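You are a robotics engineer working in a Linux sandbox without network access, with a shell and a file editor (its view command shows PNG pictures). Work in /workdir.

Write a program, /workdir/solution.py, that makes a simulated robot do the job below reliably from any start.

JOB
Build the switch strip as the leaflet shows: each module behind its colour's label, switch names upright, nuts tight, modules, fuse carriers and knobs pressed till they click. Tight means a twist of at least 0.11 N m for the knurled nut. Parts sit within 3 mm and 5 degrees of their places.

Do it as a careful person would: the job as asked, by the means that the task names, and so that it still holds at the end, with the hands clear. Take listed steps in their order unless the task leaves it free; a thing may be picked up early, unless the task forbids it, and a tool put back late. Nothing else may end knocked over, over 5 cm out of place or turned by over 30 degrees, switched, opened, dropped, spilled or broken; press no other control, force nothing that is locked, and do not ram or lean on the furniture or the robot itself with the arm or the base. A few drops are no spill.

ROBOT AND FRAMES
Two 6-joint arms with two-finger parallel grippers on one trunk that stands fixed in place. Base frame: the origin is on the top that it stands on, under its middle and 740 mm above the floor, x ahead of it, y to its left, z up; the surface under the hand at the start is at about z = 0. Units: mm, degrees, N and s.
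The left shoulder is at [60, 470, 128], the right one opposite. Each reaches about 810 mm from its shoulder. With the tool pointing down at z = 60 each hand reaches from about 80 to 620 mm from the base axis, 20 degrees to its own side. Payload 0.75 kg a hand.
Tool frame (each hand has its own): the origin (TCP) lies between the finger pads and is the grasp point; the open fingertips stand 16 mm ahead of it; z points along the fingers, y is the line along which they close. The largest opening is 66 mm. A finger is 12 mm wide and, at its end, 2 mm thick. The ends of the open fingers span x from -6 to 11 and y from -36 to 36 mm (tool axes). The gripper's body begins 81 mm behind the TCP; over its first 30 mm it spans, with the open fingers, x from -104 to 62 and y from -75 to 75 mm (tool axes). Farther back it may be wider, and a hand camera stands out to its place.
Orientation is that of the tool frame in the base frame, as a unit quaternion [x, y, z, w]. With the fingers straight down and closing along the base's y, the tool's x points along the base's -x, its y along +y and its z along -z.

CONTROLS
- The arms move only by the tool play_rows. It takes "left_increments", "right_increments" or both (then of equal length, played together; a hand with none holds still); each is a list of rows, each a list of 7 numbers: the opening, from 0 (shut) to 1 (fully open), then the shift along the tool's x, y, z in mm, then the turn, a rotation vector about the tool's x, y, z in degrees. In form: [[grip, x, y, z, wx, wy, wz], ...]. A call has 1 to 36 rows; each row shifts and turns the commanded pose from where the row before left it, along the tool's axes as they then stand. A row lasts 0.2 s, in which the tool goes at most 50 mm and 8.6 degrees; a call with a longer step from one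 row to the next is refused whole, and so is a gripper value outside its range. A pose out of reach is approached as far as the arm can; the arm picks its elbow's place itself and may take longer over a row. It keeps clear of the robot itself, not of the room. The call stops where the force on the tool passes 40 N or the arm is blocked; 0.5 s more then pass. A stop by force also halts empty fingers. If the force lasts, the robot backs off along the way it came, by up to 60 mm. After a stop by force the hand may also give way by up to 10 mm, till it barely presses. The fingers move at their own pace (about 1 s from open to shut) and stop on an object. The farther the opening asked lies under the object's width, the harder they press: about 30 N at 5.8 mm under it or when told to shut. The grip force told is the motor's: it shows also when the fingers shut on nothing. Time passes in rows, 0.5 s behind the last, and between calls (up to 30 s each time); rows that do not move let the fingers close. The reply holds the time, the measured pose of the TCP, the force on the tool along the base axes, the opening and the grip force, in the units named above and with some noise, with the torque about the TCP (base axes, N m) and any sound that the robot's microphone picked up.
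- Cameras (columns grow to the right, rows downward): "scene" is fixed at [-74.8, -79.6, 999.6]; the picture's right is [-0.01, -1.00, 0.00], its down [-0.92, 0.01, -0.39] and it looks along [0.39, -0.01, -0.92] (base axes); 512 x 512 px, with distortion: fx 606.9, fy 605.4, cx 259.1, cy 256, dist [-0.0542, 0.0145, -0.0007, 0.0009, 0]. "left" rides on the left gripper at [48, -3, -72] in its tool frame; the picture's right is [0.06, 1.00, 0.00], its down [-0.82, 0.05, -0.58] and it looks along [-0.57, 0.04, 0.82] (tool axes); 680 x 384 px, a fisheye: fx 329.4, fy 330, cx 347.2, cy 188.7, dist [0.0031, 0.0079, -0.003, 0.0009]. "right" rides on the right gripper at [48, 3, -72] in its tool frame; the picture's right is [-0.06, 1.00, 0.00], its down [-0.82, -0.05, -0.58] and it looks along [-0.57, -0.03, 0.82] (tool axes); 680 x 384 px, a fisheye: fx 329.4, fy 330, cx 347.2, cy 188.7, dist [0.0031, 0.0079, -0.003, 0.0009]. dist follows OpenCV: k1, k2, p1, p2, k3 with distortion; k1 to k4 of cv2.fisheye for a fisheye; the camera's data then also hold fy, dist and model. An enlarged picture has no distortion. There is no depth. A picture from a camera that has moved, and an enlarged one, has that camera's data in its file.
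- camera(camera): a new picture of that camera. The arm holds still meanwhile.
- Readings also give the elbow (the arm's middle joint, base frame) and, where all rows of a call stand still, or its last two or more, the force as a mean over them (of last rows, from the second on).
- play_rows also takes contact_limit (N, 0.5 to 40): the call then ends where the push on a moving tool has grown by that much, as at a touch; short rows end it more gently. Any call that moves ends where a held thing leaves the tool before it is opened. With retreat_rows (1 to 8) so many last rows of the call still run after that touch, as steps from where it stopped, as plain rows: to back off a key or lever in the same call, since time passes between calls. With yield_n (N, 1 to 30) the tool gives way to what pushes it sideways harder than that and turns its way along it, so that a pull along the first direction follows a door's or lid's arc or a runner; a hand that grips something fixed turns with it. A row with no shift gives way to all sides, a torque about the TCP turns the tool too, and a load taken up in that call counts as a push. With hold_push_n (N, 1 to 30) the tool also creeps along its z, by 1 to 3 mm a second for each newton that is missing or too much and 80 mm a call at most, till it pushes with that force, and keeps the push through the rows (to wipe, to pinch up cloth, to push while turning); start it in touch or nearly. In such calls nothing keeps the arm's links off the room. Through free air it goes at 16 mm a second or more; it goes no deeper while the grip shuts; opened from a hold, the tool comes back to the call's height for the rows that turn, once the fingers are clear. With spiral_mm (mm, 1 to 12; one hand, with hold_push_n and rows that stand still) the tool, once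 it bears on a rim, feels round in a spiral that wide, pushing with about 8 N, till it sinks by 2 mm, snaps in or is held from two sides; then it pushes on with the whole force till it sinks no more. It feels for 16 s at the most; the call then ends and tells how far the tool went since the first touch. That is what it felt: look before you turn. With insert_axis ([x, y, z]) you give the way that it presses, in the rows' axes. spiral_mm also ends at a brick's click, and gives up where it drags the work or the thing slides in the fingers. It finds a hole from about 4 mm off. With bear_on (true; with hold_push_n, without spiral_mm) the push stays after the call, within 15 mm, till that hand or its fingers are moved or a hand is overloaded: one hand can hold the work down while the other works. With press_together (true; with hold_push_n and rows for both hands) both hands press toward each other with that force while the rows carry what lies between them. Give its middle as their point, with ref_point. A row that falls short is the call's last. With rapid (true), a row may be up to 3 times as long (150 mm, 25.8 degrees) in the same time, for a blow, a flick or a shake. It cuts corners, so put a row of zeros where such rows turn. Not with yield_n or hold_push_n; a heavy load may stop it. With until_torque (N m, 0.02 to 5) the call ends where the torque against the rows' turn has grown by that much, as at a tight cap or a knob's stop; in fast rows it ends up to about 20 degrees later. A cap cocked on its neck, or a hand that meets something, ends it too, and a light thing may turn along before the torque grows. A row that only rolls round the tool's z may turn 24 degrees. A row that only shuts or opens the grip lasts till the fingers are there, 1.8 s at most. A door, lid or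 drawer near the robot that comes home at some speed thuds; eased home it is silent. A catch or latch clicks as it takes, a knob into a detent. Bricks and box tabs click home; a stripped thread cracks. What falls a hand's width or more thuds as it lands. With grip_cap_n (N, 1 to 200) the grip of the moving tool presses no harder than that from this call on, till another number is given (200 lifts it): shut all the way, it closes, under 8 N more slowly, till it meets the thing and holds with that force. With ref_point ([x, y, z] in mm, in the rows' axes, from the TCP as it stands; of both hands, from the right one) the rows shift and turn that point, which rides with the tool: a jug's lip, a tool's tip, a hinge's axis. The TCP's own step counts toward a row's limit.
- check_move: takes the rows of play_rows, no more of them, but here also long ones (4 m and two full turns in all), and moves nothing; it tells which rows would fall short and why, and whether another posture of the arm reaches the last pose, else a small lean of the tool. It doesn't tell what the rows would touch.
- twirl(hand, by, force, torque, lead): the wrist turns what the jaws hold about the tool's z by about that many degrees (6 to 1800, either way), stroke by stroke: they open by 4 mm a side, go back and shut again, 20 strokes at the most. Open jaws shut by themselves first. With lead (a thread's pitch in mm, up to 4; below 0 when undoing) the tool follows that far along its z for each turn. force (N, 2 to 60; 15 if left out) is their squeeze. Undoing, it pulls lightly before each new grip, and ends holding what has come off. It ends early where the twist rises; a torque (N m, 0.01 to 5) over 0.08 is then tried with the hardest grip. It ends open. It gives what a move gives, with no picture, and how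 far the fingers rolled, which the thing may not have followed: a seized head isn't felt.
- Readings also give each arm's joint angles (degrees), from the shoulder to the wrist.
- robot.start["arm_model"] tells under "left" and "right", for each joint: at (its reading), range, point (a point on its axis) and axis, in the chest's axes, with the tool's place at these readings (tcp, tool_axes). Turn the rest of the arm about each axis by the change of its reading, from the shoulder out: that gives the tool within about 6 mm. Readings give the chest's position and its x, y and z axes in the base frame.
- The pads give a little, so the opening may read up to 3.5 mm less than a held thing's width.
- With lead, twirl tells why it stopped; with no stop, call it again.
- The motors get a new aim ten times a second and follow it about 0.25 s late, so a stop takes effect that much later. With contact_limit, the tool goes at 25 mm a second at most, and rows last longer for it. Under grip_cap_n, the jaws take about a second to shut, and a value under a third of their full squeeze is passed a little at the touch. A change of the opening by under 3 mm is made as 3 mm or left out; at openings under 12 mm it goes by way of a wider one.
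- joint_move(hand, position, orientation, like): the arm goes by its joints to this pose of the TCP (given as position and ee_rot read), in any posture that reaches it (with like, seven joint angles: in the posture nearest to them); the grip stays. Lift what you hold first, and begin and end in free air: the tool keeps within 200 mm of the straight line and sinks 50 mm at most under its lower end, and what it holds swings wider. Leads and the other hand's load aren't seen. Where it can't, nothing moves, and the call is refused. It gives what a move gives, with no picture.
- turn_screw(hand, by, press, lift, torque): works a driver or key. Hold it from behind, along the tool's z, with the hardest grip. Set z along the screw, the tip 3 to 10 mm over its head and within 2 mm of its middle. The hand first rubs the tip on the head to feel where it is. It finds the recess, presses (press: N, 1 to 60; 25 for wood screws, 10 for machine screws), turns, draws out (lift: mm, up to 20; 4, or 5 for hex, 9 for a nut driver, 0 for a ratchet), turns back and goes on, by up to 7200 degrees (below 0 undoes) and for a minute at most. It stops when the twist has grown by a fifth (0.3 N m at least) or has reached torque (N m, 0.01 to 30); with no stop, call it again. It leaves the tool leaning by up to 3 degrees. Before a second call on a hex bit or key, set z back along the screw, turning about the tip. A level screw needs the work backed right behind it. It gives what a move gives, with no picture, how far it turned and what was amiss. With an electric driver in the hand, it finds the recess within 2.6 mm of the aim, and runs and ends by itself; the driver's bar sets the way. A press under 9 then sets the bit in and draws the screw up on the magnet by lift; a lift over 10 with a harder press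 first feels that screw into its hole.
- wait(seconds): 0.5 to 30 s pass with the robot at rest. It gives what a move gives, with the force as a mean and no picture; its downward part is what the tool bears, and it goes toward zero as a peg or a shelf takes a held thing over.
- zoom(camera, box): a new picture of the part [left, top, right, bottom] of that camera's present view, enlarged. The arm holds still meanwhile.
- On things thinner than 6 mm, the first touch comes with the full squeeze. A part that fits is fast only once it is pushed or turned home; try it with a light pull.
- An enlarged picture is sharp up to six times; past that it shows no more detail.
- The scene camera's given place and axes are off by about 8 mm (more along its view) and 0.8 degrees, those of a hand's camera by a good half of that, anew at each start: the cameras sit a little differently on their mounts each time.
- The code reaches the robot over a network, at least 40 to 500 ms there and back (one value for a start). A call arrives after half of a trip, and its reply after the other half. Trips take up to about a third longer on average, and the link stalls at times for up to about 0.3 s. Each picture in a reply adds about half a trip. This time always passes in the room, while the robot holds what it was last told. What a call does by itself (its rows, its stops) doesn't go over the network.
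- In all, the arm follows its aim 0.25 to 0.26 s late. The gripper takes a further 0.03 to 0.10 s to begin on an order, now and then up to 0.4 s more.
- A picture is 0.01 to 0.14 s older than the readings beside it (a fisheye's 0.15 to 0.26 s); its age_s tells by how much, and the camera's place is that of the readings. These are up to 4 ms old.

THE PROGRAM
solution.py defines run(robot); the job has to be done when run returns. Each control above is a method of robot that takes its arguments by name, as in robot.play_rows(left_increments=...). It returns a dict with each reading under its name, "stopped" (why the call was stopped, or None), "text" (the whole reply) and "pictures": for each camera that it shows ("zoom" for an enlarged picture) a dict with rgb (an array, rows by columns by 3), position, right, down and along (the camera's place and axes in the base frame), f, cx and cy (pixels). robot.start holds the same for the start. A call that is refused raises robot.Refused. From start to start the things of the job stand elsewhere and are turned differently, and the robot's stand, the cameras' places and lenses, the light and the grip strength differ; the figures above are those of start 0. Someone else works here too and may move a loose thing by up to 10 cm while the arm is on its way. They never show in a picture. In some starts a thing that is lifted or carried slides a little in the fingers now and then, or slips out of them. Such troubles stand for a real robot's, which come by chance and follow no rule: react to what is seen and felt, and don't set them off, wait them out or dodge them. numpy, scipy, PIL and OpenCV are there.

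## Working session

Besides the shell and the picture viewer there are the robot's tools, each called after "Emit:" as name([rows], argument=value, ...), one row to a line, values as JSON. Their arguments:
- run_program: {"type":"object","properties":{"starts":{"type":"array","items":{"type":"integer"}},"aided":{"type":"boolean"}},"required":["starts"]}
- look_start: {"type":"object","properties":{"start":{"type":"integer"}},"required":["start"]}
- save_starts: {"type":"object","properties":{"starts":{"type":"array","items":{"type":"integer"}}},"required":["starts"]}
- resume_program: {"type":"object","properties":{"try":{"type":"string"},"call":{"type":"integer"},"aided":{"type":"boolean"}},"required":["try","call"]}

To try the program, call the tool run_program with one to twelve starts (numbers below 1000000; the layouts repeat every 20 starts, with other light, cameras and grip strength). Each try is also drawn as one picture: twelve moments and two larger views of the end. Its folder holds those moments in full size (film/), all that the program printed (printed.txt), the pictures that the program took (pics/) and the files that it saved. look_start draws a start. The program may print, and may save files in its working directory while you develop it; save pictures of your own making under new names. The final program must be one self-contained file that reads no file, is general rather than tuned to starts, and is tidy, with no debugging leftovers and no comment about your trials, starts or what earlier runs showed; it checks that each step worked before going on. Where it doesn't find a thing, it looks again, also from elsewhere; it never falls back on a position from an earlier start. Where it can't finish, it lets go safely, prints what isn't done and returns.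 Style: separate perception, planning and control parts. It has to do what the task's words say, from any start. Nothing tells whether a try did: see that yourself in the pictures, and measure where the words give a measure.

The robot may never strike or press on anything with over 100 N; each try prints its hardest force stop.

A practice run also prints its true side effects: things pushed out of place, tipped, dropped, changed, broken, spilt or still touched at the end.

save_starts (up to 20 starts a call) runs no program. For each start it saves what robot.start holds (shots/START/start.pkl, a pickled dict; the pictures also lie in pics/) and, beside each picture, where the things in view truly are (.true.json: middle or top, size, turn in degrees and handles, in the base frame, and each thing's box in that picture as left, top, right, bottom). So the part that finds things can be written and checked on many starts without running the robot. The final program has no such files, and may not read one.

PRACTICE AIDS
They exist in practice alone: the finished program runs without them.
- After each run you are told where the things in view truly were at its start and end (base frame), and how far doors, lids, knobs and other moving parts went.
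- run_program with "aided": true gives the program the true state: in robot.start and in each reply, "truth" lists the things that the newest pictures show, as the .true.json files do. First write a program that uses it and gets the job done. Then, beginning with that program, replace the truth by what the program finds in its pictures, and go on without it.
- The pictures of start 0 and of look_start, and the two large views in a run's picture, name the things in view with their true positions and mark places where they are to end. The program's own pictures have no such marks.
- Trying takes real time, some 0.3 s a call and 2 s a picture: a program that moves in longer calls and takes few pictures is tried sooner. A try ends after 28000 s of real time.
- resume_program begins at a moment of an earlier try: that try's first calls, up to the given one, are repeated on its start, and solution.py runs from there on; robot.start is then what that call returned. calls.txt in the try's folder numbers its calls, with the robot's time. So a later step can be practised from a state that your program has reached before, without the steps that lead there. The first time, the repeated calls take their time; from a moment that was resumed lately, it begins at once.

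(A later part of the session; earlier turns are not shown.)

```bash
cd /workdir && sed -n 1,340p src/f_control.py
```

```text
# ======================================================================================================
# Control
# ======================================================================================================

class Arm:
    """One arm with its gripper and camera.

    A joint only moves once its command leads it by the width of its friction, so the arm keeps track of
    that lead and reverses it ahead of each change of direction.
    """

    STIFFNESS = np.array([1600, 2300, 2300]) / DEG     # of waist, shoulder and elbow, in N mm a radian

    def __init__(self, robot, side):
        self.robot, self.side, self.sign = robot, side, 1 if side == "left" else -1
        start = robot.start
        self.kinematics = Kinematics(start["arm_model"][side], start["chest position"])
        self.lead = np.zeros(6)
        self.grip = FULL_OPENING
        self.white = np.ones(3)
        self.sounds = ""
        self.load = None
        self._read(start)
        self.lens = start["pictures"][side]
        self.model = ArmModel(self.kinematics, inverse(self.kinematics.forward(self.motors)) @ camera_pose(self.lens))

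    @property
    def tool(self):
        return self.model.tool(self.motors)

    @property
    def camera(self):
        return self.tool @ self.model.mount

    @property
    def heard_click(self):
        """Whether something has snapped home, and not popped out again since."""
        return self.sounds.rfind("snap") > self.sounds.rfind("pop")

    def _read(self, reply):
        side = self.side
        self.reply = reply
        self.opening = reply[f"{side}_opening"]
        self.force = np.array(not reply.get("stopped") and reply.get(f"{side}_mean force") or reply[f"{side}_ft_force"])
        self.twist = reply[f"{side}_ft_torque"][2]
        self.sounds += str(reply.get("heard") or "")
        coarse = self.kinematics.angles(reply[f"{side}_joint angles"])
        tool, points, axes = self.kinematics.chain(coarse)
        # Joint angles come rounded to a millimetre's worth; the position's reading is ten times finer.
        slopes = np.cross(axes, tool[:3, 3] - points).T
        miss = np.array(reply[f"{side}_position"]) - tool[:3, 3]
        self.motors = coarse + slopes.T @ np.linalg.solve(slopes @ slopes.T + 1e4 * np.eye(3), miss)
        # The force is reckoned from the motors' torque, so it tells how far each command leads its joint.
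        torques = np.cross(axes[:3], points[4] - points[:3]) @ self.force
        self.felt_lead = -(torques - (0, norm(points[4, :2] - points[1, :2]), 120)) / self.STIFFNESS

    def friction(self, posture):
        """Half the width of each joint's dead band; the shoulder's grows with its load."""
        points = self.kinematics.chain(posture)[1]
        reach = norm(points[4, :2] - points[1, :2])
        return np.array([0.27, 0.00145 * reach, np.interp(reach, (450, 560), (0.42, 0.25)), 0.1, 0.08, 0.25]) * DEG

    def _call(self, control, **arguments):
        try:
            self._read(getattr(self.robot, control)(**arguments))
        except self.robot.Refused as refusal:
            raise Interrupted(f"refused: {refusal}") from refusal

    def rows(self, steps, **options):
        """Plays steps (mm and degrees along and about the tool's axes) as they are."""
        rows = [[self.grip / FULL_OPENING, *map(float, step)] for step in steps]
        self._call("play_rows", **{f"{self.side}_increments": rows}, **options)

    def _play(self, commands, **options):
        """Sends commanded postures as rows, the first one counted from the command that stands."""
        while len(commands):
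            standing = self.motors + self.lead
            gap = offset(*self.kinematics.forward([standing, commands[0]]))
            count = int(max(norm(gap[:3]) / 45, norm(gap[3:]) / (8 * DEG))) + 1
            batch, commands = np.split(np.vstack([np.linspace(standing, commands[0], count + 1), commands[1:]]), [37])
            poses = self.kinematics.forward(batch)
            self.rows([offset(a, b) / MM_AND_DEG for a, b in zip(poses, poses[1:])], **options)
            self.lead = batch[-1] - self.motors
            if self.reply["stopped"]:
                self._feel_lead()
                raise Interrupted(self.reply["stopped"])

    def follow(self, postures, rest=2, **options):
        """Moves through postures, one to a row, and rests for some rows at the last."""
        before = anchor = self.motors
        commands, lead, sense = [], self.lead, np.zeros(6)
        for posture in postures:
            friction = self.friction(posture)
            moving = np.abs(posture - anchor) > 0.02 * DEG
            sense = np.where(moving, np.sign(posture - anchor), sense)
            lead = np.where(moving, sense * friction, lead)
            anchor = np.where(moving, posture, anchor)
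            commands.append(posture + lead)
        self._play(np.array(commands + commands[-1:] * rest), **options)
        followed = sense * (self.motors - before) > 0.1 * DEG
        reckoned = np.where(followed, sense * friction, np.clip(self.lead, -friction, friction))
        trust = 1.0 if np.abs(self.motors - before).max() > 10 * DEG else np.array([0.2, 0.7, 0.7])
        self.lead = np.r_[trust * self.felt_lead + (1 - trust) * np.r_[reckoned[0], self.lead[1:3]], reckoned[3:]]

    def posture(self, tool):
        motors = self.model.motors(tool)
        if np.isnan(motors).any():
            raise Interrupted("out of reach")
        return motors

    def swing(self, stops, pace=30.0):
        """Moves all joints evenly from one posture to the next."""
        postures = [self.motors]
        for stop in stops:
            probe = self.kinematics.forward(np.linspace(postures[-1], stop, 13))
            steps = np.array([offset(a, b) for a, b in zip(probe, probe[1:])])
            count = 12 * max(norm(steps[:, :3]).max() / pace, norm(steps[:, 3:]).max() / (6.5 * DEG))
            if count > 0.01:
                postures += [*np.linspace(postures[-1], stop, int(count) + 2)[1:], stop]
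        self.follow(postures, rest=1)

    def line(self, *tools, pace=12.0, **options):
        """Moves the tool straight from pose to pose, by at most pace mm a row."""
        path = [self.tool]
        for tool in tools:
            step = offset(path[-1], tool)
            path += [*between(path[-1], tool, int(max(norm(step[:3]) / pace, norm(step[3:]) / (6 * DEG))) + 1)]
        postures = self.model.motors(np.array(path))[1:-1]
        self.follow([*postures[~np.isnan(postures).any(1)], self.posture(path[-1])], **options)

    def settle(self, tool, point, within, level, angle, tries=10):
        """Corrects by the readings until a point that rides with the tool is where a pose close by puts it."""
        owed = np.zeros(3)
        for attempt in range(tries):
            miss = offset(self.tool @ shift(*point), tool @ shift(*point)) / (1 + attempt / tries)
            way = tool[:3, :3] @ miss[:3]
            if norm(miss[3:]) > angle * DEG:
                self.line(tool)
            elif norm(way[:2]) > within or abs(way[2]) > level:
                before = self.motors
                frame, points, axes = self.kinematics.chain(before + self.model.errors[:6])
                slopes = np.cross(axes[:3], apply(frame, point) - points[:3])
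                step = np.linalg.solve(slopes.T, way)
                step = np.where(np.abs(step) * norm(slopes) > 0.3, step, 0)
                # A joint that a load kept from stirring at the last try is asked for that much more.
                step += np.where(owed * step > 0, owed, 0)
                self.follow([before + np.r_[step, 0, 0, 0]])
                stuck = (np.abs(self.motors - before)[:3] < 0.2 * np.abs(step)) & (abs(way[2]) > level)
                owed = np.where(stuck, np.clip(step, -0.4 * DEG, 0.4 * DEG), 0)
            else:
                return
        if norm(way[:2]) > 3 or abs(way[2]) > level + 2:
            raise Interrupted("the hand does not come to its place")

        self.grip = float(np.clip(opening, 0, FULL_OPENING))
        self.rows(np.zeros((1, 6)))

    def _feel_lead(self):
        self.lead = np.r_[self.felt_lead, 0, 0, 0]

    def bear_down(self, force):
        """Loads shoulder and elbow so that the fingers press straight down on what they touch."""
        tool, points, axes = self.kinematics.chain(self.motors)
        torques = np.cross(axes[:3], tool[:3, 3] - points[:3]) @ -Z * force
        lead = np.r_[torques / self.STIFFNESS, 0, 0, 0] + self.friction(self.motors) * (0, 1, 1, 0, 0, 0) * (force > 0)
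        count = int(np.abs(lead - self.lead).max() / (0.6 * DEG)) + 1
        self._play(self.motors + np.vstack([np.linspace(self.lead, lead, count + 1)[1:], lead, lead]))

    def feel_in(self, width):
        """Bears lightly along the fingers and feels round in a spiral until what they hold sinks into its hole."""
        self.rows(np.zeros((2, 6)), hold_push_n=3, spiral_mm=width)
        self._feel_lead()

    def roll(self, angle, pace, **options):
        """Turns the last joint to an angle, by at most pace degrees a row. Tells why it stopped short, if it did."""
        way = (angle - self.motors[5]) / DEG
        count = min(int(abs(way) / pace) + 1, 36)
        self.rows(np.tile((0, 0, 0, 0, 0, np.clip(way / count, -pace, pace)), (count, 1)), **options)
        self._feel_lead()
        return self.reply["stopped"] or ""

    def view(self, box, blockers=()):
        """An enlarged picture of a part of the camera's field."""
        picture = self.robot.zoom(camera=self.side, box=[int(round(edge)) for edge in box])["pictures"]["zoom"]
        fingers = [piece.placed(self.tool) for side in (-1, 1) for piece in finger(side, self.opening, 1.0)]
        return View(picture, self.camera, fingers + list(blockers), self.white)

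    def view_of(self, point, half_width, blockers=()):
        """An enlarged picture of what lies within half_width of a point."""
        lens, seen = self.lens, apply(inverse(self.camera), point)
        corners = (seen[:2] + half_width * np.array([[-1, -1], [1, -1], [-1, 1], [1, 1]])) / seen[2]
        radius = norm(corners)
        angle = np.arctan(radius)
        bent = angle * (1 + sum(k * angle ** (2 * n + 2) for n, k in enumerate(lens["dist"])))
        pixels = corners * (bent / radius)[:, None] * (lens["f"], lens["fy"]) + (lens["cx"], lens["cy"])
        size = np.array(lens["rgb"].shape[1::-1])
        return self.view(np.r_[np.clip(pixels.min(0), 0, size - 60), np.clip(pixels.max(0), 60, size)], blockers)


class Traffic:
    """Moves one arm at a time through free air, with the other one parked at its side."""

    def __init__(self, robot, world):
        self.world = world
        self.arms = [Arm(robot, side) for side in ("right", "left")]
        self.out = set(self.arms)

    def _go(self, arm, posture):
        route = plan_route(arm, Terrain(self.world), posture)
        if route is None:
            raise Interrupted("no free way")
        arm.swing(route, 22 if arm.load else 30)

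    def park(self, arm):
        if arm in self.out:
            arm.grip = FULL_OPENING
            self._go(arm, np.array([arm.sign * 3, -22, 108, 0, 94, 0]) * DEG)
            self.out.discard(arm)

    def travel(self, arm, posture):
        for other in self.out - {arm}:
            self.park(other)
        self.out.add(arm)
        self._go(arm, posture)

    def look(self, aim, distance, arms=None, **wish):
        """Brings the camera that does it best over a point, and gives its arm."""
        terrain, options = Terrain(self.world), []
        for arm in arms or self.arms:
            cost, posture = plan_look(arm, terrain, aim, distance, **wish)
            options.append((cost + 0.5 * (arm not in self.out), arm, posture))
        cost, arm, posture = min(options, key=lambda option: option[0])
        if not np.isfinite(cost):
            raise Interrupted("no place to look from")
        arm.grip = FULL_OPENING
        self.travel(arm, posture)
        return arm


class Lookout:
    """Takes the pictures from which the arms are calibrated and the world is known."""

    WIDE = (110, 0, 580, 300)

    def __init__(self, world, traffic):
        self.world, self.traffic = world, traffic
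        self.calibration = Calibration([arm.model for arm in traffic.arms])
        self.slants = itertools.cycle([(-12, 0), (10, 28), (10, -28)])

    def _sight_frame(self, arm, is_first):
        """Adds a sighting of the frame. Tells whether the frame was found."""
        view, frame = arm.view(self.WIDE), self.world.strip
        # Before an arm's first sighting, the frame may seem to be far off, and above or below the table.
        reach, tries, heights = (64, 30, range(-24, 25, 12)) if is_first else (20, 5, (0,))
        if frame is None:
            ranges = np.arange(200, 470, 4), np.arange(-320, 220, 4), np.arange(-108, -71, 3)
        else:
            steps = np.arange(-reach, reach + 1, 4)
            ranges = frame[0, 3] + steps, frame[1, 3] + steps, heading(frame) + np.arange(-12, 13, 3)
        match = find_long_part([view], FRAME, *ranges, (20, 20, 20, 5, 5, 5), tries, heights)[1]
        if match.support < 0.8 or match.count < 100:
            return False
        self.calibration.add_frame(arm.model, arm.motors, match)
        self.world.strip = self.calibration.frame
        arm.white = white_of(view, view.camera @ match.seen)
        return True

    def calibrate(self, arm):
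        """Looks at the frame from all sides, which tells the errors of the arm's joints and camera."""
        for x, y in ((290, -80), (290, 40), (330, -200), (230, -80)):
            if self.world.strip is None:
                self.traffic.travel(arm, arm.posture(pose(DOWN, (x, y, 270))))
                self._sight_frame(arm, is_first=True)
        if self.world.strip is None:
            raise Interrupted("the strip's frame is not in sight")
        side, count = arm.sign, 0
        for yaw, lean, along, distance in ((-45, (0, 0), 60, 250), (0, (0, 0), 70, 200), (-90, (0, 0), 60, 190),
                                           (-170, (10, 20), 80, 220), (70, (0, 0), 110, 190), (-60, (-25, 0), 60, 220),
                                           (-120, (0, 0), 90, 230), (30, (10, -15), 70, 230), (-20, (15, 10), 30, 240)):
            if count < 6:
                with contextlib.suppress(Interrupted):
                    self.traffic.look(apply(self.world.strip, (-side * along, 0, FRAME_TOP)), distance, [arm],
                                      yaw=side * yaw, lean=(lean[0], side * lean[1]))
                    count += self._sight_frame(arm, is_first=count == 0)
        if count < 4:
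            raise Interrupted(f"the {arm.side} arm cannot be calibrated")

    def view_labels(self, arm):
        self.traffic.look(apply(self.world.strip, (-arm.sign * 70, -28, 20)), 220, [arm], yaw=0, lean=(-25, 0))
        return arm.view(self.WIDE)

    def survey(self, arm):
        """Pictures of the arm's half of the table."""
        views = []
        for x in (428, 308, 188, 68):
            self.traffic.travel(arm, arm.posture(pose(DOWN, (x, 160 if arm.sign > 0 else -310, 260))))
            views.append(arm.view(self.WIDE))
        return views

    def open_up(self):
        """Calibrates the arms, reads the labels and finds the things on the table. Gives the leaflet's steps."""
        world, labels, views = self.world, [], []
        for arm in self.traffic.arms:
            self.calibrate(arm)
        for arm in reversed(self.traffic.arms):
            labels.append(self.view_labels(arm))
            views.append(self.survey(arm))
        steps = leaflet_steps(read_labels(labels, world.strip))
        world.seats = [seat for step in steps for seat in step]
        far, views = [view for side in views for view in side[:2]], [view for side in views for view in side]
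        for view in views:
            view.block(world.blockers())
        world.leaflet = find_leaflet(far)
        if world.leaflet is None:
            raise Interrupted("the leaflet is not in sight")
        self._find_fascia(far, np.arange(330, 540, 4), np.arange(-450, 250, 4), np.arange(-114, -65, 3), 0.6)
        for view in views:
            view.block(world.blockers())
            world.absorb(find_things(view))
        return steps

    def _find_fascia(self, views, xs, ys, headings, least):
        """Looks for the fascia lying face up on the table. least: the support that its fit needs."""
        view, match = find_long_part(views, FASCIA.shape, xs, ys, headings, (20, 20, 0.5, 0.2, 0.2, 5))
        note('fascia', match.support, match.count)
        if match.support < least or match.count < 300 * least:
            return None
        thing = Thing([Reading(FASCIA, view.camera @ match.seen, match.support, {"brass": match.merit})])
        self.world.things.append(thing)
        return thing

    def _fascia_near(self, place):
        spot, steps = place[:3, 3] * (1, 1, 0), np.arange(-120, 121, 4)
        arm = self.traffic.look(spot, 300, yaw=heading(place) % 180 - 90)
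        found = self._find_fascia([arm.view(self.WIDE, self.world.blockers(fascia=False))], spot[0] + steps,
                                  spot[1] + steps, heading(place) + np.arange(-30, 31, 3), 0.85)
        if found:
            return found
        views = [arm.view(self.WIDE)]
```

```bash
cd /workdir && sed -n 340,673p src/f_control.py
```

```text
        views = [arm.view(self.WIDE)]
        self.traffic.look(spot, 300, [arm], yaw=heading(arm.tool @ HALF_TURN), lean=(-12, 0))
        return self._adopt(find_fallen_fascia(views + [arm.view(self.WIDE)], place), "brass", 400)

    def _perched_near(self, kind, colour, spot, reach):
        """Looks for a part that has fallen onto or against something: from above, and at a new slant each time."""
        arm = self.traffic.look(spot, 190)
        views = [arm.view_of(spot, 75)]
        self.traffic.look(spot, 190, [arm], yaw=heading(arm.tool @ HALF_TURN), lean=next(self.slants))
        views.append(arm.view_of(spot, 75))
        guesses = Terrain(self.world).perches(kind, spot, reach)
        return self._adopt(find_perched(views, kind, colour, guesses), colour, 32)

    def _adopt(self, readings, colour, least):
        """Makes a thing of the first reading that scores enough and is not of a part already known."""
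        for reading in readings:
            if reading.support > 0.58 and reading.scores[colour] > least and not self.world.accounts_for(reading):
                log('adopt', f'{reading.support:.2f}', reading.middle, reading.pose[2, :3], reading.scores, reading.perched)
                self.world.things.append(Thing([reading]))
                return self.world.things[-1]
        return None

    def inspect(self, thing):
        """Looks closely at a thing. It is forgotten if it is not there."""
        world, reading = self.world, thing.readings[0]
        if reading.kind is FASCIA:
            world.things.remove(thing)
            found = self._fascia_near(reading.pose)
        elif reading.perched:
            world.things.remove(thing)
            sought = reading.kind, max(reading.scores, key=reading.scores.get), thing.middle, 25
            found = self._perched_near(*sought) or self._perched_near(*sought)
        else:
            wish = {}
            if reading.kind is CARRIER and abs(reading.pose[2, 2]) < 0.5:
                # Only its rating tells the top of a lying carrier from the bottom: look at one end.
                axis = np.arctan2(reading.pose[1, 2], reading.pose[0, 2]) / DEG
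                wish = dict(yaw=(axis + 90) % 180 - 90, lean=(-15, 0), yaw_scale=20)
            arm = self.traffic.look(thing.middle, 175, **wish)
            view = arm.view_of(thing.middle, 72, world.blockers())
            world.review(view, thing)
            note('inspect', arm.side, view.camera, arm.tool, arm.white, thing.middle, [[(r.kind.name, r.pose, r.support, r.scores) for r in t.readings] for t in world.things if norm(t.middle - thing.middle) < 22])
            found = world.near(thing.middle)
        if found:
            found.checked = True

    def look_into(self, seat):
        """The pose of the part that is in a seat, or None."""
        place = self.world.strip @ seat.place
        top = apply(place, Z * seat.kind.size[2])
        if seat.kind is FASCIA:
            return find_seated(self.traffic.look(top, 260, yaw=0).view(self.WIDE), seat, place)
        return find_seated(self.traffic.look(top, 160, yaw=0, lean=(-10, 0)).view_of(top, 45), seat, place)

    def _hiding_places(self, last_seen):
        """Points on the strip, the fascia and the loose things round about, where a part may have come to lie."""
        readings = [thing.readings[0] for thing in self.world.things]
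        long_parts = [self.world.strip] + [reading.pose for reading in readings if reading.kind is FASCIA]
        points = [apply(place, (x, 0, 30)) for place in long_parts for x in (-135, -45, 45, 135)]
        for point in [last_seen] + [reading.middle for reading in readings]:
            if norm(points - point).min() > 45:
                points.append(point)
        return [point for point in points if norm(point - last_seen) < 220]

    def search(self, seat, last_seen):
        """Looks over the table and what stands on it, outward from a point, until a thing for a seat turns up."""
        table = np.array([last_seen, *itertools.product(range(70, 520, 140), range(-560, 460, 140), (0,))])
        spots = [(spot, False) for spot in table]
        if seat.kind is not FASCIA:
            spots += [(spot, True) for spot in self._hiding_places(last_seen)]
        for spot, raised in sorted(spots, key=lambda one: norm(one[0] - last_seen) + 70 * one[1]):
            with contextlib.suppress(Interrupted):
                if seat.kind is FASCIA:
                    self._fascia_near(pose(self.world.strip[:3, :3], spot))
                elif raised:
                    self._perched_near(seat.kind, seat.colour, spot, 55)
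                else:
                    arm = self.traffic.look(spot, 270)
                    self.world.review(arm.view_of(spot, 135, self.world.blockers()))
                while (thing := self.world.thing_for(seat)) and not thing.checked:
                    self.inspect(thing)
                if thing:
                    return


class Fitter:
    """Takes parts, puts them down and fits them to the strip."""

    AHEAD = (130, 0, 560, 330)

    def __init__(self, world, traffic):
        self.world, self.traffic = world, traffic

    def rise(self, arm, room=18):
        terrain = Terrain(self.world)
        high = plan_rise(arm, terrain, arm.tool, room)
        aside = plan_sidestep(arm, terrain, high)
        arm.line(*([high] if np.allclose(high, aside) else [high, aside]), rest=1)

    def hover(self, arm, tool):
        self.traffic.travel(arm, arm.posture(plan_rise(arm, Terrain(self.world), tool)))

    @staticmethod
    def descend(arm, tool, point, within, level, angle):
        """Comes straight down to a pose, slowly at the end, and brings a point on the tool into place."""
        height = arm.tool[2, 3] - tool[2, 3]
        if height > 12:
            arm.line(shift(z=height - 5) @ tool, shift(z=6) @ tool, pace=6)
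            if arm.tool[2, 3] > tool[2, 3] + 14:
                raise Interrupted("something is in the way")
        arm.line(tool, pace=2)
        arm.settle(tool, point, within, level, angle)

    def _view_of(self, arm, kind, place, half_width, blockers=()):
        if kind is FASCIA:
            return arm.view(self.AHEAD, blockers)
        return arm.view_of(kind.middle(place), half_width, blockers)

    def grasp_at(self, arm, grasp, place):
        """Comes down on a part from above and shuts the fingers on it."""
        arm.set_grip(grasp.width + PLAY)
        self.descend(arm, place @ grasp.tool @ shift(z=-grasp.inroad), PINCH[:3, 3], 1.2, 1.3, 1.3)
        if grasp.inroad:
            arm.line(place @ grasp.tool, pace=2)
            arm.settle(place @ grasp.tool, PINCH[:3, 3], 1.2, 1.0, 1.3)
        arm.set_grip(0)
        say('shut', arm, offset(place @ grasp.tool, arm.tool) / U)
        if not grasp.holds(arm.opening):
            self.let_go(arm, max(grasp.width, arm.opening), grasp.inroad)
            raise Interrupted("the fingers did not close on it")

    def take(self, move, thing, colour):
        """Finds a thing once more from just above it, grips it and lifts it."""
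        arm, grasp, kind = move.arm, move.grasp, thing.readings[0].kind
        arm.grip = FULL_OPENING
        self.hover(arm, move.source @ grasp.tool)
        view = self._view_of(arm, kind, move.source, 48, self.world.screens(arm.camera[:3, 3], thing))
        reading = relocate(view, kind, move.source)
        drift = offset(move.source, reading.pose)
        trace('relocate', view, kind, reading.pose, f'{reading.support:.2f}', drift / U, {c: round(v) for c, v in reading.scores.items()})
        if reading.support < 0.5 or reading.scores[colour] < reading.score - 20:
            raise Interrupted("it is no longer where it was")
        if norm(drift[:3]) > 2.5 and np.isinf(hold_costs(arm, Terrain(self.world, thing), [grasp], reading.pose[None])):
            raise Interrupted("it has moved")
        self.grasp_at(arm, grasp, reading.pose)
        self.world.things.remove(thing)
        arm.load = Load(kind, grasp, inverse(grasp.tool), reading)
        self.rise(arm)

    def check_hold(self, arm):
        """Sees how a part sits in the fingers; it may have slid."""
        load = arm.load
        view = self._view_of(arm, load.kind, arm.tool @ load.held, 42)
        match = find_held(view, load.kind, arm.tool, load.held)
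        trace('held', view, load.kind, view.camera @ match.seen, f'{match.support:.2f}', offset(inverse(load.grasp.tool), arm.model.mount @ match.seen) / U)
        if match.support < 0.3 or not load.grasp.holds(arm.opening):
            raise Interrupted("it does not sit in the fingers as it should")
        load.held = arm.model.mount @ match.seen
        if load.kind is SWITCH and load.grasp.fits and name_side(view, match.seen) < -1:
            raise Interrupted("its name is the other way round")

    @staticmethod
    def let_go(arm, width, inroad=0):
        arm.set_grip(width + PLAY)
        arm.load = None
        if inroad:
            arm.line(arm.tool @ shift(z=-inroad), pace=2)

    def release(self, arm):
        """Lets go of a part and rises. The fingers then close a little, to feel whether it has come along."""
        load = arm.load
        self.let_go(arm, load.grasp.width, load.grasp.inroad)
        self.rise(arm)
        arm.set_grip(load.grasp.width - 6.5)
        if load.grasp.holds(arm.opening):
            arm.load = load
            arm.set_grip(0)
            raise Interrupted("it clings to a finger")

    def put_down(self, arm, place, check=True):
        load = arm.load
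        self.hover(arm, place @ inverse(load.held))
        if check:
            self.check_hold(arm)
        tool = place @ inverse(load.held)
        try:
            self.descend(arm, shift(z=3) @ tool, load.held[:3, 3], 2.5, 2.5, 1.5)
            for _ in range(4):
                if arm.tool[2, 3] > tool[2, 3] + 0.8:
                    arm.line(shift(z=-1) @ tool, pace=2)
        except Interrupted:
            # A part that has slid in the fingers meets the table early.
            if check or arm.tool[2, 3] > tool[2, 3] + 20:
                raise
        say('down', arm, offset(place, arm.tool @ load.held) / U)
        self.world.expect(load.reading, place)
        self.release(arm)

    def shove(self, thing):
        """Pushes a thing that the fingers cannot get round into the open."""
        reading = thing.readings[0]
        push = plan_shove(self.traffic.arms, Terrain(self.world, thing), reading)
        if push is None:
            raise Interrupted("there is no way to take it")
        arm, start, end = push
        arm.grip = SHOVE_OPENING
        self.hover(arm, start)
        self.descend(arm, start, PINCH[:3, 3], 1.2, 1.3, 1.5)
        self.world.things.remove(thing)
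        self.world.expect(reading, reading.kind.fallen(end @ inverse(start) @ reading.pose))
        arm.line(end, pace=3, contact_limit=22)
        say('shoved', arm, offset(end, arm.tool) / U, start[:3, 3], end[:3, 3])
        arm.line(between(end, start, 6)[0], pace=3)
        self.rise(arm)

    @staticmethod
    def _height(arm, goal):
        """How far the part in a hand is above its goal."""
        return offset(goal, arm.tool @ arm.load.held)[2]

    def enter(self, arm, seat, goal):
        """Lines a part up over its seat and feels it in."""
        for attempt in range(4):
            self.check_hold(arm)
            tool, foot = goal @ inverse(arm.load.held), arm.load.held[:3, 3]
            self.descend(arm, shift(z=seat.clear + 4) @ tool, foot, 0.7, 2.5, 0.7)
            say('lined', arm, offset(goal, arm.tool @ arm.load.held) / U)
            arm.line(shift(z=seat.entry - 3) @ tool, pace=2)
            say('touch', arm, offset(goal, arm.tool @ arm.load.held) / U)
            heights = [self._height(arm, goal)]
            while heights[-1] > seat.lodged and (len(heights) < 3 or heights[-1] < heights[-2] - 0.7):
                arm.feel_in(4 + attempt)
                say('felt', arm, offset(goal, arm.tool @ arm.load.held) / U)
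                heights.append(self._height(arm, goal))
            if not arm.load.grasp.holds(arm.opening):
                raise Interrupted("it has slipped")
            if heights[-1] <= seat.lodged:
                return
            self.rise(arm)
        raise Interrupted("it does not go in")

    def fit(self, move, seat):
        """Puts the part in a hand into its seat and lets go."""
        arm = move.arm
        self.hover(arm, move.target @ inverse(arm.load.held))
        arm.sounds = ""
        self.enter(arm, seat, move.target)
        arm.line(arm.tool, rest=1)
        seat.height = self._height(arm, move.target)
        self.release(arm)

    def take_out(self, move, seat):
        """Grips a part that sits badly in its seat and puts it back on the table."""
        arm, grasp, place = move.arm, move.grasp, move.target @ shift(z=max(seat.height, 0))
        self.hover(arm, place @ grasp.tool)
        self.grasp_at(arm, grasp, place)
        arm.load = Load(seat.kind, grasp, inverse(grasp.tool), Reading(seat.kind, place, scores={seat.colour: 0}))
        seat.height = None
        self.recover(arm)

    def press_home(self, move, seat):
        """Presses on a part with the fingertips, harder each time. Tells whether it has clicked."""
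        arm, kind = move.arm, seat.kind
        touch = shift(z=kind.size[2] - kind.collar) @ move.target @ move.grasp.tool
        self.hover(arm, shift(z=seat.height) @ touch)
        arm.set_grip(kind.fingertips)
        for limit in (31, 34, 37):
            if arm.heard_click or seat.height < -4:
                break
            self.descend(arm, shift(z=seat.height + 6) @ touch, PINCH[:3, 3], 1.0, 3.0, 1.5)
            with contextlib.suppress(Interrupted):
                arm.line(shift(z=min(seat.height, 5) - 2) @ touch, pace=2)
                say('tips', arm, offset(touch, arm.tool) / U)
                force, home = 11, arm.heard_click
                while not home and max(force, arm.force[2]) < limit and seat.height > -4:
                    # The click may come a little short of the stop; one more push then takes the part there.
                    home = arm.heard_click
                    arm.bear_down(force)
                    say(f'bear{force:.0f}', arm, offset(touch, arm.tool) / U)
                    seat.height = arm.tool[2, 3] - touch[2, 3]
                    home |= arm.heard_click and seat.height < 1
                    force += np.clip((limit + 3 - arm.force[2]) / 2.5, 1, 4)
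            arm.bear_down(0)
        self.rise(arm)
        return arm.heard_click

    def tighten(self, seat):
        """Runs a nut down its thread, stroke by stroke, until it resists. Tells whether it withstands a further try."""
        arm, tool, end = plan_strokes(self.traffic.arms, Terrain(self.world), self.world.strip @ seat.place)
        start, trying, idle_twists = arm.posture(tool)[5], False, [0.15]
        self.hover(arm, shift(z=20) @ tool)
        seat.height = min(seat.height, THREAD_LENGTH)
        for _ in range(16):
            # A nut spins best near the wrist's axis, but takes a twist best at the middle of the fingertips.
            hold = shift(z=seat.height + 1.5) @ tool @ shift(x=-2.8 if trying else -0.9)
            arm.set_grip(NUT.size[0] + PLAY)
            self.descend(arm, hold, Z * PINCH[2, 3], 0.8, 1.3, 1.5)
            arm.set_grip(0)
            say('grip', arm, offset(tool, arm.tool) / U, arm.reply[arm.side + '_ft_torque'])
            if arm.opening < NUT.size[0] - 4:
                raise Interrupted("the fingers did not close on the nut")
            stop = arm.roll(start + 20 * DEG if trying else end, 2.5 if trying else 8.5, until_torque=NUT_TWIST)
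            say('stroke', arm, offset(tool, arm.tool)[:3], round((arm.motors[5] - start) / DEG), arm.reply[arm.side + '_ft_torque'], [(t['centre'][2], t['yaw']) for t in arm.reply.get('truth', []) if 'nut' in t['name'] and norm(np.array(t['centre']) - arm.tool[:3, 3]) < 40])
            seat.height = max(seat.height - (arm.motors[5] - start) / (360 * DEG) * THREAD_PITCH, 0)
            resisted = "torque" in stop or arm.twist > np.median(idle_twists) + NUT_TWIST
            if not (stop or resisted):
                idle_twists.append(arm.twist)
            if arm.opening < NUT.size[0] - 4:
                self.rise(arm)
            self.let_go(arm, NUT.size[0])
            if trying and resisted:
                break
            trying = bool(stop) or resisted
            arm.roll(start, 20)
        else:
            resisted = False
        self.rise(arm)
        return resisted

    def recover(self, arm):
        """Brings a hand back to free air, and to the table whatever it still holds."""
        if arm.grip == 0:
            arm.set_grip(0)
            if arm.load is None:
                self.let_go(arm, arm.opening)
            elif arm.opening < 4:
                load, arm.load = arm.load, None
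                self.world.expect(load.reading, load.kind.fallen(arm.tool @ load.held))
        # A part that has slid in the fingers may hang lower than it did.
        self.rise(arm, 55 if arm.load else 18)
        if arm.load:
            self.put_down(arm, plan_put_back(arm, Terrain(self.world)), check=False)
```

```bash
cd /workdir && grep -n "^def \|^class " src/c_perception.py src/e_plan.py src/b_kit.py && sed -n '/^def find_seated/,/^def [a-z_]*(/p' src/c_perception.py && cat src/b_kit.py
```

```text
src/c_perception.py:9:def camera_pose(picture):
src/c_perception.py:14:def grain_of(image, blur):
src/c_perception.py:22:class Match:
src/c_perception.py:34:class View:
src/c_perception.py:194:def best_apart(scores, places, count):
src/c_perception.py:203:def find_long_part(views, shape, xs, ys, headings, spread, tries=12, heights=(0,)):
src/c_perception.py:221:class Outline:
src/c_perception.py:266:def outlines():
src/c_perception.py:288:def colour_misfits(samples, name):
src/c_perception.py:302:def colour_misfit(samples, name):
src/c_perception.py:308:class Reading:
src/c_perception.py:333:def lettering(view, seen, xs, ys, z):
src/c_perception.py:339:def name_side(view, seen):
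src/c_perception.py:347:def is_rated(view, seen, z):
src/c_perception.py:354:def rating_side(view, seen):
src/c_perception.py:371:def read_thing(view, kind, guess, reaches):
src/c_perception.py:405:def find_things(view):
src/c_perception.py:431:def covers(view, reading, other):
src/c_perception.py:440:def scan_views(views, shape, trials, blur, most):
src/c_perception.py:446:def fit_views(views, shape, place, spread, reaches):
src/c_perception.py:455:def find_leaflet(views):
src/c_perception.py:472:def read_together(views, kind, place, perched):
src/c_perception.py:481:def read_in_space(views, kind, place):
src/c_perception.py:492:def read_likeliest(views, kind, scored):
src/c_perception.py:500:def find_perched(views, kind, colour, guesses):
src/c_perception.py:518:def find_fallen_fascia(views, place):
src/c_perception.py:543:def white_of(view, strip):
src/c_perception.py:550:def read_labels(views, strip):
src/c_perception.py:560:def relocate(view, kind, place, reach=10):
src/c_perception.py:574:def find_held(view, kind, tool, held):
src/c_perception.py:590:def find_seated(view, seat, place):
src/c_perception.py:604:class Thing:
src/c_perception.py:617:class World:
src/e_plan.py:12:def hand_body():
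src/e_plan.py:23:def finger_points(opening):
src/e_plan.py:28:class Terrain:
src/e_plan.py:94:class Grasp:
src/e_plan.py:105:class Load:
src/e_plan.py:118:class Move:
src/e_plan.py:128:def window_grasps():
src/e_plan.py:139:def grasps_of(kind):
src/e_plan.py:153:def odd_grasps_of(kind):
src/e_plan.py:167:def alike(kind, place, named=False):
src/e_plan.py:173:def strain(motors):
src/e_plan.py:181:def hold_costs(arm, terrain, grasps, places):
src/e_plan.py:210:def staging_places(terrain, kind, source):
src/e_plan.py:228:def distrust(arm, grasps, shunned):
src/e_plan.py:234:def plan_move(arms, terrain, kind, source, seat, shunned=()):
src/e_plan.py:281:def plan_rescue(arms, terrain, kind, source, shunned):
src/e_plan.py:296:def plan_shove(arms, terrain, reading):
src/e_plan.py:331:def plan_put_back(arm, terrain):
src/e_plan.py:339:def plan_strokes(arms, terrain, place):
src/e_plan.py:350:def plan_look(arm, terrain, aim, distance, yaw=None, lean=(18, 0), yaw_scale=30):
src/e_plan.py:370:def plan_rise(arm, terrain, tool, room=18):
src/e_plan.py:377:def plan_sidestep(arm, terrain, tool):
src/e_plan.py:384:def plan_route(arm, terrain, goal):
src/b_kit.py:12:def frame_shape():
src/b_kit.py:19:class FasciaShape(Shape):
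src/b_kit.py:32:def chamfered(width, length, height, chamfer):
src/b_kit.py:37:def wall_probes(width, length, z):
src/b_kit.py:44:def top_probes(xs, ys, z):
src/b_kit.py:48:class Kind:
src/b_kit.py:82:def module(name, colours, tops, paint, casing=wall_probes(23.7, 39.7, 12) + wall_probes(23.7, 39.7, 24), **more):
src/b_kit.py:122:class Seat:
src/b_kit.py:146:def leaflet_steps(pocket_of):
src/b_kit.py:163:def finger(side, opening, margin=0.0):
def find_seated(view, seat, place):
    """The pose of the part that sits in or on a seat, or None if there is none."""
    kind, heights = seat.kind, np.arange(-1, seat.clear + 2, 0.5)[:, None]
    trials = inverse(view.camera) @ place @ pose(position=heights * Z)
    scores = view.scan(kind.crown, trials[0], trials, 2.5)
    match = max((view.fit(kind.crown, trials[k], (1, 1, 2, 3, 3, 2), (6, 4, 3, 2, 2))
                 for k in best_apart(scores, heights / 4, 4)), key=lambda one: one.support)
    misfit = colour_misfit(view.colours(kind.shape, match.seen, kind.paint[kind.paint[:, 5] > 0]), seat.colour)
    trace('seated', view, kind, view.camera @ match.seen, f'{match.support:.2f} {misfit:.1f}', offset(place, view.camera @ match.seen) / U)
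    # An empty holder and the bare frame have much the outline of what goes there, but not its colour.
    return view.camera @ match.seen if match.support > 0.5 and (misfit < 3 or kind not in (CARRIER, FASCIA)) else None


@dataclass(eq=False)
class Thing:
    """A loose thing on the table: the ways to read it, the best first, and whether that is from a close look."""
    readings: list
    checked: bool = False

    @property
    def middle(self):
        return self.readings[0].middle

    def read_as(self, seat):
        return next((one for one in self.readings if one.kind is seat.kind and seat.colour in one.scores), None)


class World:
    """What is known of the table."""

    STRIP = (Solid(block(304, 56, 0, FRAME_TOP)), Solid(block(346, 24, 0, 8)))
    ROBOT = [Solid(rings((radius, 0), (radius, height), sides=12) + (x, y, 0))
             for x, y, radius, height in ((0, 0, 54, 70), (0, 0, 32, 900), (60, -470, 113, 22), (60, -470, 62, 150),
                                          (60, 470, 113, 22), (60, 470, 62, 150))]
    SAME_PLACE = 22

    def __init__(self):
        self.strip = self.leaflet = None
        self.things, self.seats = [], []

    def fitted(self):
        return [solid.placed(self.strip @ seat.place @ shift(z=seat.height))
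                for seat in self.seats if seat.filled for solid in seat.kind.shape.solids]

    def fixtures(self):
        """The strip with the parts that are in it, and the robot's post and feet."""
        return [solid.placed(self.strip) for solid in self.STRIP] + self.fitted() + self.ROBOT

    def blockers(self, fascia=True):
        """The large things, whose edges are not to be taken for those of small parts."""
        large = self.fixtures() + [solid.placed(self.leaflet) for solid in LEAFLET.solids if self.leaflet is not None]
        large += [thing.readings[0].solid for thing in self.things if fascia and thing.readings[0].kind is FASCIA]
        return [solid.grown(1.5) for solid in large]

    def near(self, point, small=True):
        things = [thing for thing in self.things if (thing.readings[0].kind is not FASCIA) == small]
        nearest = min(things, key=lambda thing: norm(thing.middle - point), default=None)
        return nearest if nearest and norm(nearest.middle - point) < self.SAME_PLACE else None

    def accounts_for(self, reading):
        """Whether a part that is already known takes up the place of a reading."""
        middles = [seat.kind.middle(self.strip @ seat.place) for seat in self.seats if seat.filled]
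        middles += [thing.middle for thing in self.things]
        belly = np.r_[reading.middle - Z * reading.kind.size.min() / 4, 1]
        return (any(norm(middle - reading.middle) < 9 for middle in middles)
                or any((solid.planes @ belly).max() < -1 for solid in self.fitted()))

    def screens(self, eye, thing):
        """What hides some of a thing on the bare table from a point."""
        if thing.readings[0].perched:
            return []
        solids = self.fixtures() + [other.readings[0].solid for other in self.things if other is not thing]
        rays = apply(thing.readings[0].pose, thing.readings[0].kind.skin) - eye
        return [solid.grown(1.0) for solid in solids if solid.crossed(eye, rays).any()]

    def expect(self, reading, place):
        """Notes where a thing that has left the fingers should now lie."""
        self.things.append(Thing([Reading(reading.kind, place, reading.support, reading.scores)]))

    def absorb(self, found, anew=None):
        """Takes in what a picture shows. What a close look has told is kept, but for the thing looked at anew."""
        for readings in sorted(found, key=lambda readings: -readings[0].score):
            known = self.near(readings[0].middle)
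            if known is None:
                self.things.append(Thing(readings))
            elif known is anew:
                known.readings, anew = readings, None
            elif not known.checked and readings[0].score > known.readings[0].score:
                known.readings = readings

    def review(self, view, anew=None):
        """Takes in the small things that a picture shows, and forgets those that it ought to show but does not.
        One that was seen clearly before is given up only when it is looked at anew or another has its place."""
        found = find_things(view)
        for thing in list(self.things):
            kind, place = thing.readings[0].kind, thing.readings[0].pose
            seen = any(norm(readings[0].middle - thing.middle) < 8 for readings in found)
            if seen or kind is FASCIA or thing.readings[0].perched:
                continue
            if thing is anew or view.shows(apply(inverse(view.camera) @ place, kind.skin)).all():
                again = sorted((read_thing(view, one.kind, one.pose, (12, 8, 5, 3, 2)) for one in thing.readings),
                               key=lambda one: -one.score)
                displaced = any(covers(view, readings[0], again[0]) for readings in found)
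                if again[0].credible and not displaced:
                    found.append(again)
                elif displaced or thing is anew or thing.readings[0].score < 70:
                    self.things.remove(thing)
        self.absorb(found, anew)

    def thing_for(self, seat):
        """The thing that goes to a seat when all are shared out among the empty seats, or None."""
        def doubt(thing, empty):
            reading, best = thing.read_as(empty), thing.readings[0]
            if reading is None:
                return 1000
            return best.score - reading.scores[empty.colour] + 40 * max(0.85 - best.support, 0)

        empties = [other for other in self.seats if not other.filled]
        doubts = [[doubt(thing, empty) for thing in self.things] + [45] * len(empties) for empty in empties]
        chosen = linear_sum_assignment(doubts)[1][empties.index(seat)]
        return self.things[chosen] if chosen < len(self.things) else None
# ======================================================================================================
# The kit
# ======================================================================================================

POCKETS = (-130, -84, -56, -28, 0, 28, 56, 84, 130)
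LEAFLET_COLOURS = ("black", "red", "yellow", "orange", "white", "brown", "blue", "green", "teal")
FRAME_TOP, POCKET_FLOOR, POCKET_PITCH = 30.0, 8.0, 28.0
THREAD_PITCH, THREAD_LENGTH = 0.75, 4.7
NUT_TWIST = 0.135   # N m, with a margin over the 0.11 that counts as tight


def frame_shape():
    pockets = [Solid(block(24.6, 40.6, POCKET_FLOOR, FRAME_TOP, x)) for x in POCKETS]
    contacts = [Solid(block(12, 4, POCKET_FLOOR, POCKET_FLOOR + 0.15, x, y)) for x in POCKETS for y in (-11, 11)]
    return Shape([Solid(block(304, 56, 0, FRAME_TOP), pockets)], 3.0, markings=contacts,
                 shows=lambda p: p[2] > FRAME_TOP - 0.01 or abs(p[2] - POCKET_FLOOR - 0.15) < 0.01)


class FasciaShape(Shape):
    """A shallow shell with windows. Seen from its face, only the edges of that face stand out."""

    def __init__(self):
        windows = [Solid(block(18.6, 30.6, 10, 13, x)) for x in POCKETS[1:-1]]
        holes = [Solid(block(10.8, 10.8, 10, 13, x)) for x in (POCKETS[0], POCKETS[-1])]
        super().__init__([Solid(block(304, 56, 0, 13), windows + holes + [Solid(block(298, 50, 0, 10))])], 3.0)

    def seen_from(self, eye):
        index = super().seen_from(eye)
        return index[self.points[index, 2] > 12.99] if eye[2] > 0.6 * abs(eye[1]) else index


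def chamfered(width, length, height, chamfer):
    return Solid(np.r_[block(width, length, 1.2 * chamfer, height),
                       block(width - 2 * chamfer, length - 2 * chamfer, 0, 0)])


def wall_probes(width, length, z):
    """Points with outward normals on the four walls of a block."""
    shares = (-0.3, -0.1, 0.1, 0.3)
    return ([(side * width / 2, share * length, z, side, 0, 0) for side in (-1, 1) for share in shares]
            + [(share * width, side * length / 2, z, 0, side, 0) for side in (-1, 1) for share in shares])


def top_probes(xs, ys, z):
    return [(x, y, z, 0, 0, 1) for x in xs for y in ys]


class Kind:
    """A sort of part, standing upright on its origin. All sorts look the same after a half turn about z.

    size is that of the body, which the fingers grip: at the height `collar` to fit it, at `waist` to move it.
    fingertips is the opening with which they press on its top.
    paint lists points (with normals) that show the part's own colour, casing those that are always white.
    """

    def __init__(self, name, size, shape, collar, waist, colours=(), paint=(), casing=(),
                 is_round=False, flat_top=True, fingertips=12.0):
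        self.name, self.size, self.shape = name, np.array(size, float), shape
        self.collar, self.waist, self.fingertips = collar, waist, fingertips
        self.colours, self.is_round = colours, is_round
        self.paint, self.casing = (np.array(probes, float).reshape(-1, 6) for probes in (paint, casing))
        self.rests = [np.eye(3), about(Y, 90)] + [about(X, 90)] * (not is_round) + [about(Y, 180)] * flat_top
        self.hull = Solid(shape.corners)
        self.crown = Shape(shape.solids, shape.spacing, shows=lambda p: p[2] > size[2] - 0.7)
        self.skin = skin(shape.corners[ConvexHull(shape.corners).vertices], 9)

    def middle(self, frame):
        return apply(frame, Z * self.size[2] / 2)

    def resting(self, rotation):
        """The part's pose when it lies turned like that with the middle of its body over the origin."""
        centred = pose(rotation) @ shift(z=-self.size[2] / 2)
        return shift(z=-apply(centred, self.shape.corners)[:, 2].min()) @ centred

    def fallen(self, frame):
        """The part's pose when it has come down from another onto the table, on the side that was lowest."""
        axis = np.abs(frame[2, :3]).argmax()
        righting = Rotation.align_vectors([Z], [frame[:3, axis] * np.sign(frame[2, axis])])[0].as_matrix()
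        return shift(*self.middle(frame)[:2]) @ self.resting(righting @ frame[:3, :3])


def module(name, colours, tops, paint, casing=wall_probes(23.7, 39.7, 12) + wall_probes(23.7, 39.7, 24), **more):
    shape = Shape([chamfered(23.7, 39.7, 31.85, 1.3), *tops])
    return Kind(name, (24, 40, 32), shape, 25, 21, colours, paint, casing, fingertips=33.5, **more)


FRAME = frame_shape()
LEAFLET = Shape([Solid([(x, y, z) for x in (-210, 210) for y, z in ((0, 0), (148, 257), (230, 0))])], 4.0,
                shows=lambda p: p[1] < 110)
BEZEL, BEZEL_WALLS = block(17.7, 29.7, 31.85, 35.85), wall_probes(17.7, 29.7, 34.3)
BEZEL_PAINT = BEZEL_WALLS + top_probes((-7.4, 7.4), (-12, -8, 8, 12), 35.85)
SWITCH = module("switch", ("red", "yellow", "blue", "green"), [Solid(BEZEL), Solid(block(14.5, 26.2, 35.85, 39.2))],
                BEZEL_WALLS + wall_probes(14.5, 26.2, 37) + top_probes((-5, 0, 5), (-11, -2, 2, 11), 39.2))
LAMP = module("pilot lamp", ("white",), [Solid(BEZEL), Solid(rings((6, 35.85), (6, 38.2), (3.6, 40.6)))],
              BEZEL_PAINT, flat_top=False)
HOLDER = module("fuse holder", ("orange", "brown"), [Solid(BEZEL, [Solid(block(11.6, 23.6, 32.2, 35.85))])],
                BEZEL_PAINT)
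DIMMER = module("dimmer", ("black", "teal"), [Solid(rings((5, 31.85), (5, 45))), Solid(rings((3, 45), (3, 58.7)))],
                wall_probes(23.7, 39.7, 16) + top_probes((-8, 8), (-16, -10, 10, 16), 31.85), (), flat_top=False)
CARRIER = Kind("fuse carrier", (11, 23, 27.5), Shape([chamfered(10.8, 22.8, 27.4, 0.9)], 1.0), 21, 19,
               ("orange", "brown"), wall_probes(10.8, 22.8, 14) + top_probes((-3, 0, 3), (-9, -7, 7, 9), 27.4)
               + [(x, y, 0, 0, 0, -1) for x in (-2, 2) for y in (-7, -3, 3, 7)])
NUT = Kind("nut", (22.4, 22.4, 10),
           Shape([Solid(rings((11.2, 0), (11.2, 10)), [Solid(rings((5.4, 0), (5.4, 10)))])], 1.0), 3.5, 4.5,
           ("steel",), top_probes((-6, 6), (-6, 6), 10), is_round=True, flat_top=False)
KNOB = Kind("knob", (26.8, 26.8, 18),
            Shape([Solid(rings((13.4, 0), (13.4, 17), (12, 18), sides=36), crease=25)], 2.0,
                  shows=lambda p: abs(p[2] - 17) > 0.01), 7, 9,
            ("brass",), top_probes((-6, 0, 6), (-6, 0, 6), 18), is_round=True)
FASCIA = Kind("fascia", (304, 56, 13), FasciaShape(), 4, 4, ("brass",),
              top_probes(POCKETS, (-24, 24), 13) + [(x, y, 10, 0, 0, -1) for x in POCKETS for y in (-19, 19)])
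SMALL_KINDS = (SWITCH, LAMP, HOLDER, DIMMER, CARRIER, NUT, KNOB)

# Hue (degrees), chroma and greyness of each colour in linear light, with the table top as bright as 1.
PALETTE = {"red": (1, 1.5, 0.2), "orange": (13, 1.7, 0.28), "brown": (16, 0.53, 0.2), "yellow": (37, 1.4, 0.3),
           "green": (134, 0.76, 0.25), "teal": (187, 0.75, 0.13), "blue": (228, 1.35, 0.22),
           "black": (225, 0.03, 0.11), "white": (40, 0.15, 1.7), "steel": (220, 0.1, 1.9), "brass": (38, 1.35, 0.95)}
FRAME_TINT = np.array([0.91, 1.0, 1.13])


@dataclass(eq=False)
class Seat:
    """The place of one part on the strip, and the stages of its way in as heights above that place."""
    kind: Kind
    colour: str
    x: float
    z: float
    clear: float            # above this it touches nothing
    entry: float            # here it meets the rim of its close fit
    lodged: float           # below this it is in, and may be let go
    height: float = None    # where the part is, once it is in
    fast: bool = False      # whether it has clicked or is tight

    @property
    def filled(self):
        return self.height is not None

    @property
    def place(self):
        return shift(self.x, 0, self.z)

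    def __str__(self):
        return f"{self.colour} {self.kind.name} at {self.x:+.0f} mm"


def leaflet_steps(pocket_of):
    """The seats, grouped by the leaflet's steps. pocket_of tells where each colour's label is."""
    def seats(kinds, *heights, colours=None):
        return [Seat(kind, kind.colours[0] if colours else colour, pocket_of[colour], *heights)
                for kind in kinds for colour in colours or kind.colours]

    in_pocket = POCKET_FLOOR, 22, 22, 16
    return [seats([SWITCH], *in_pocket), seats([LAMP, HOLDER], *in_pocket), seats([DIMMER], *in_pocket),
            [Seat(FASCIA, "brass", 0, FRAME_TOP, 29, 13, 2)],
            seats([CARRIER], 27.5, 16.5, 16.5, 11.5) + seats([NUT], 44.5, 22.5, 6.5, 6.5, colours=DIMMER.colours),
            seats([KNOB], 57, 10, 10, 6.5, colours=DIMMER.colours)]


# The fingers touch only along the edge of their tips; PINCH is the middle between these edges.
PINCH = shift(3.5, 0, 15.8)


def finger(side, opening, margin=0.0):
    """The two convex pieces of the finger on the tool's +y or -y side."""
    def section(z, x_low, x_high, inner, outer):
        return [(x, side * (opening / 2 + y), z) for x in (x_low - margin, x_high + margin)
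                for y in (inner - margin, outer + margin)]
    waist = section(-20, -14.5, 15.5, 3.5, 18)
    return [Solid(section(15.8 + margin, -1.5, 8.5, 0, 1.5) + waist),
            Solid(waist + section(-35, -20, 24, 4, 42) + section(-81, -36, 24, 4, 42))]
```

```bash
cd /workdir && ls runs/068_start251 runs/068_start244 && sed -n 640,700p runs/068_start251/calls.txt | cut -c1-260
```

```text
runs/068_start244:
calls.txt
film
film.png
pics
printed.txt
solution.py

runs/068_start251:
calls.txt
film
film.png
pics
printed.txt
solution.py
640 1647.2 s play_rows
641 1648.7 s play_rows
642 1650.1 s play_rows
643 1651.7 s play_rows
644 1653.0 s play_rows
645 1661.7 s play_rows
646 1663.8 s play_rows
647 1667.6 s play_rows
648 1668.8 s play_rows
649 1670.5 s play_rows
650 1672.0 s play_rows
651 1673.5 s play_rows
652 1685.8 s play_rows
653 1687.1 s play_rows
654 1691.0 s play_rows
655 1692.1 s play_rows
656 1693.8 s play_rows
657 1695.2 s play_rows
658 1696.7 s play_rows
659 1698.2 s play_rows
660 1708.6 s play_rows
661 1710.7 s play_rows
662 1714.7 s play_rows
663 1715.8 s play_rows
664 1717.5 s play_rows
665 1719.0 s play_rows
666 1720.3 s play_rows
667 1732.7 s play_rows
668 1734.8 s play_rows
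669 1738.8 s play_rows
670 1739.8 s play_rows
671 1741.6 s play_rows
672 1742.8 s play_rows
673 1754.3 s play_rows
674 1755.7 s play_rows
675 1759.8 s play_rows
676 1760.9 s play_rows
677 1762.6 s play_rows
678 1764.1 s play_rows
679 1765.4 s play_rows
680 1776.5 s play_rows
681 1777.8 s play_rows
682 1781.7 s play_rows
683 1782.8 s play_rows
684 1784.4 s play_rows
685 1785.9 s play_rows
686 1787.4 s play_rows
687 1788.9 s play_rows
688 1790.3 s play_rows
689 1791.8 s play_rows
690 1800.9 s play_rows
691 1802.5 s play_rows
692 1805.7 s play_rows
693 1806.8 s play_rows
694 1808.6 s play_rows
695 1810.1 s play_rows
696 1811.6 s play_rows
697 1813.1 s play_rows
698 1814.4 s play_rows
699 1817.3 s play_rows
700 1818.6 s play_rows
```

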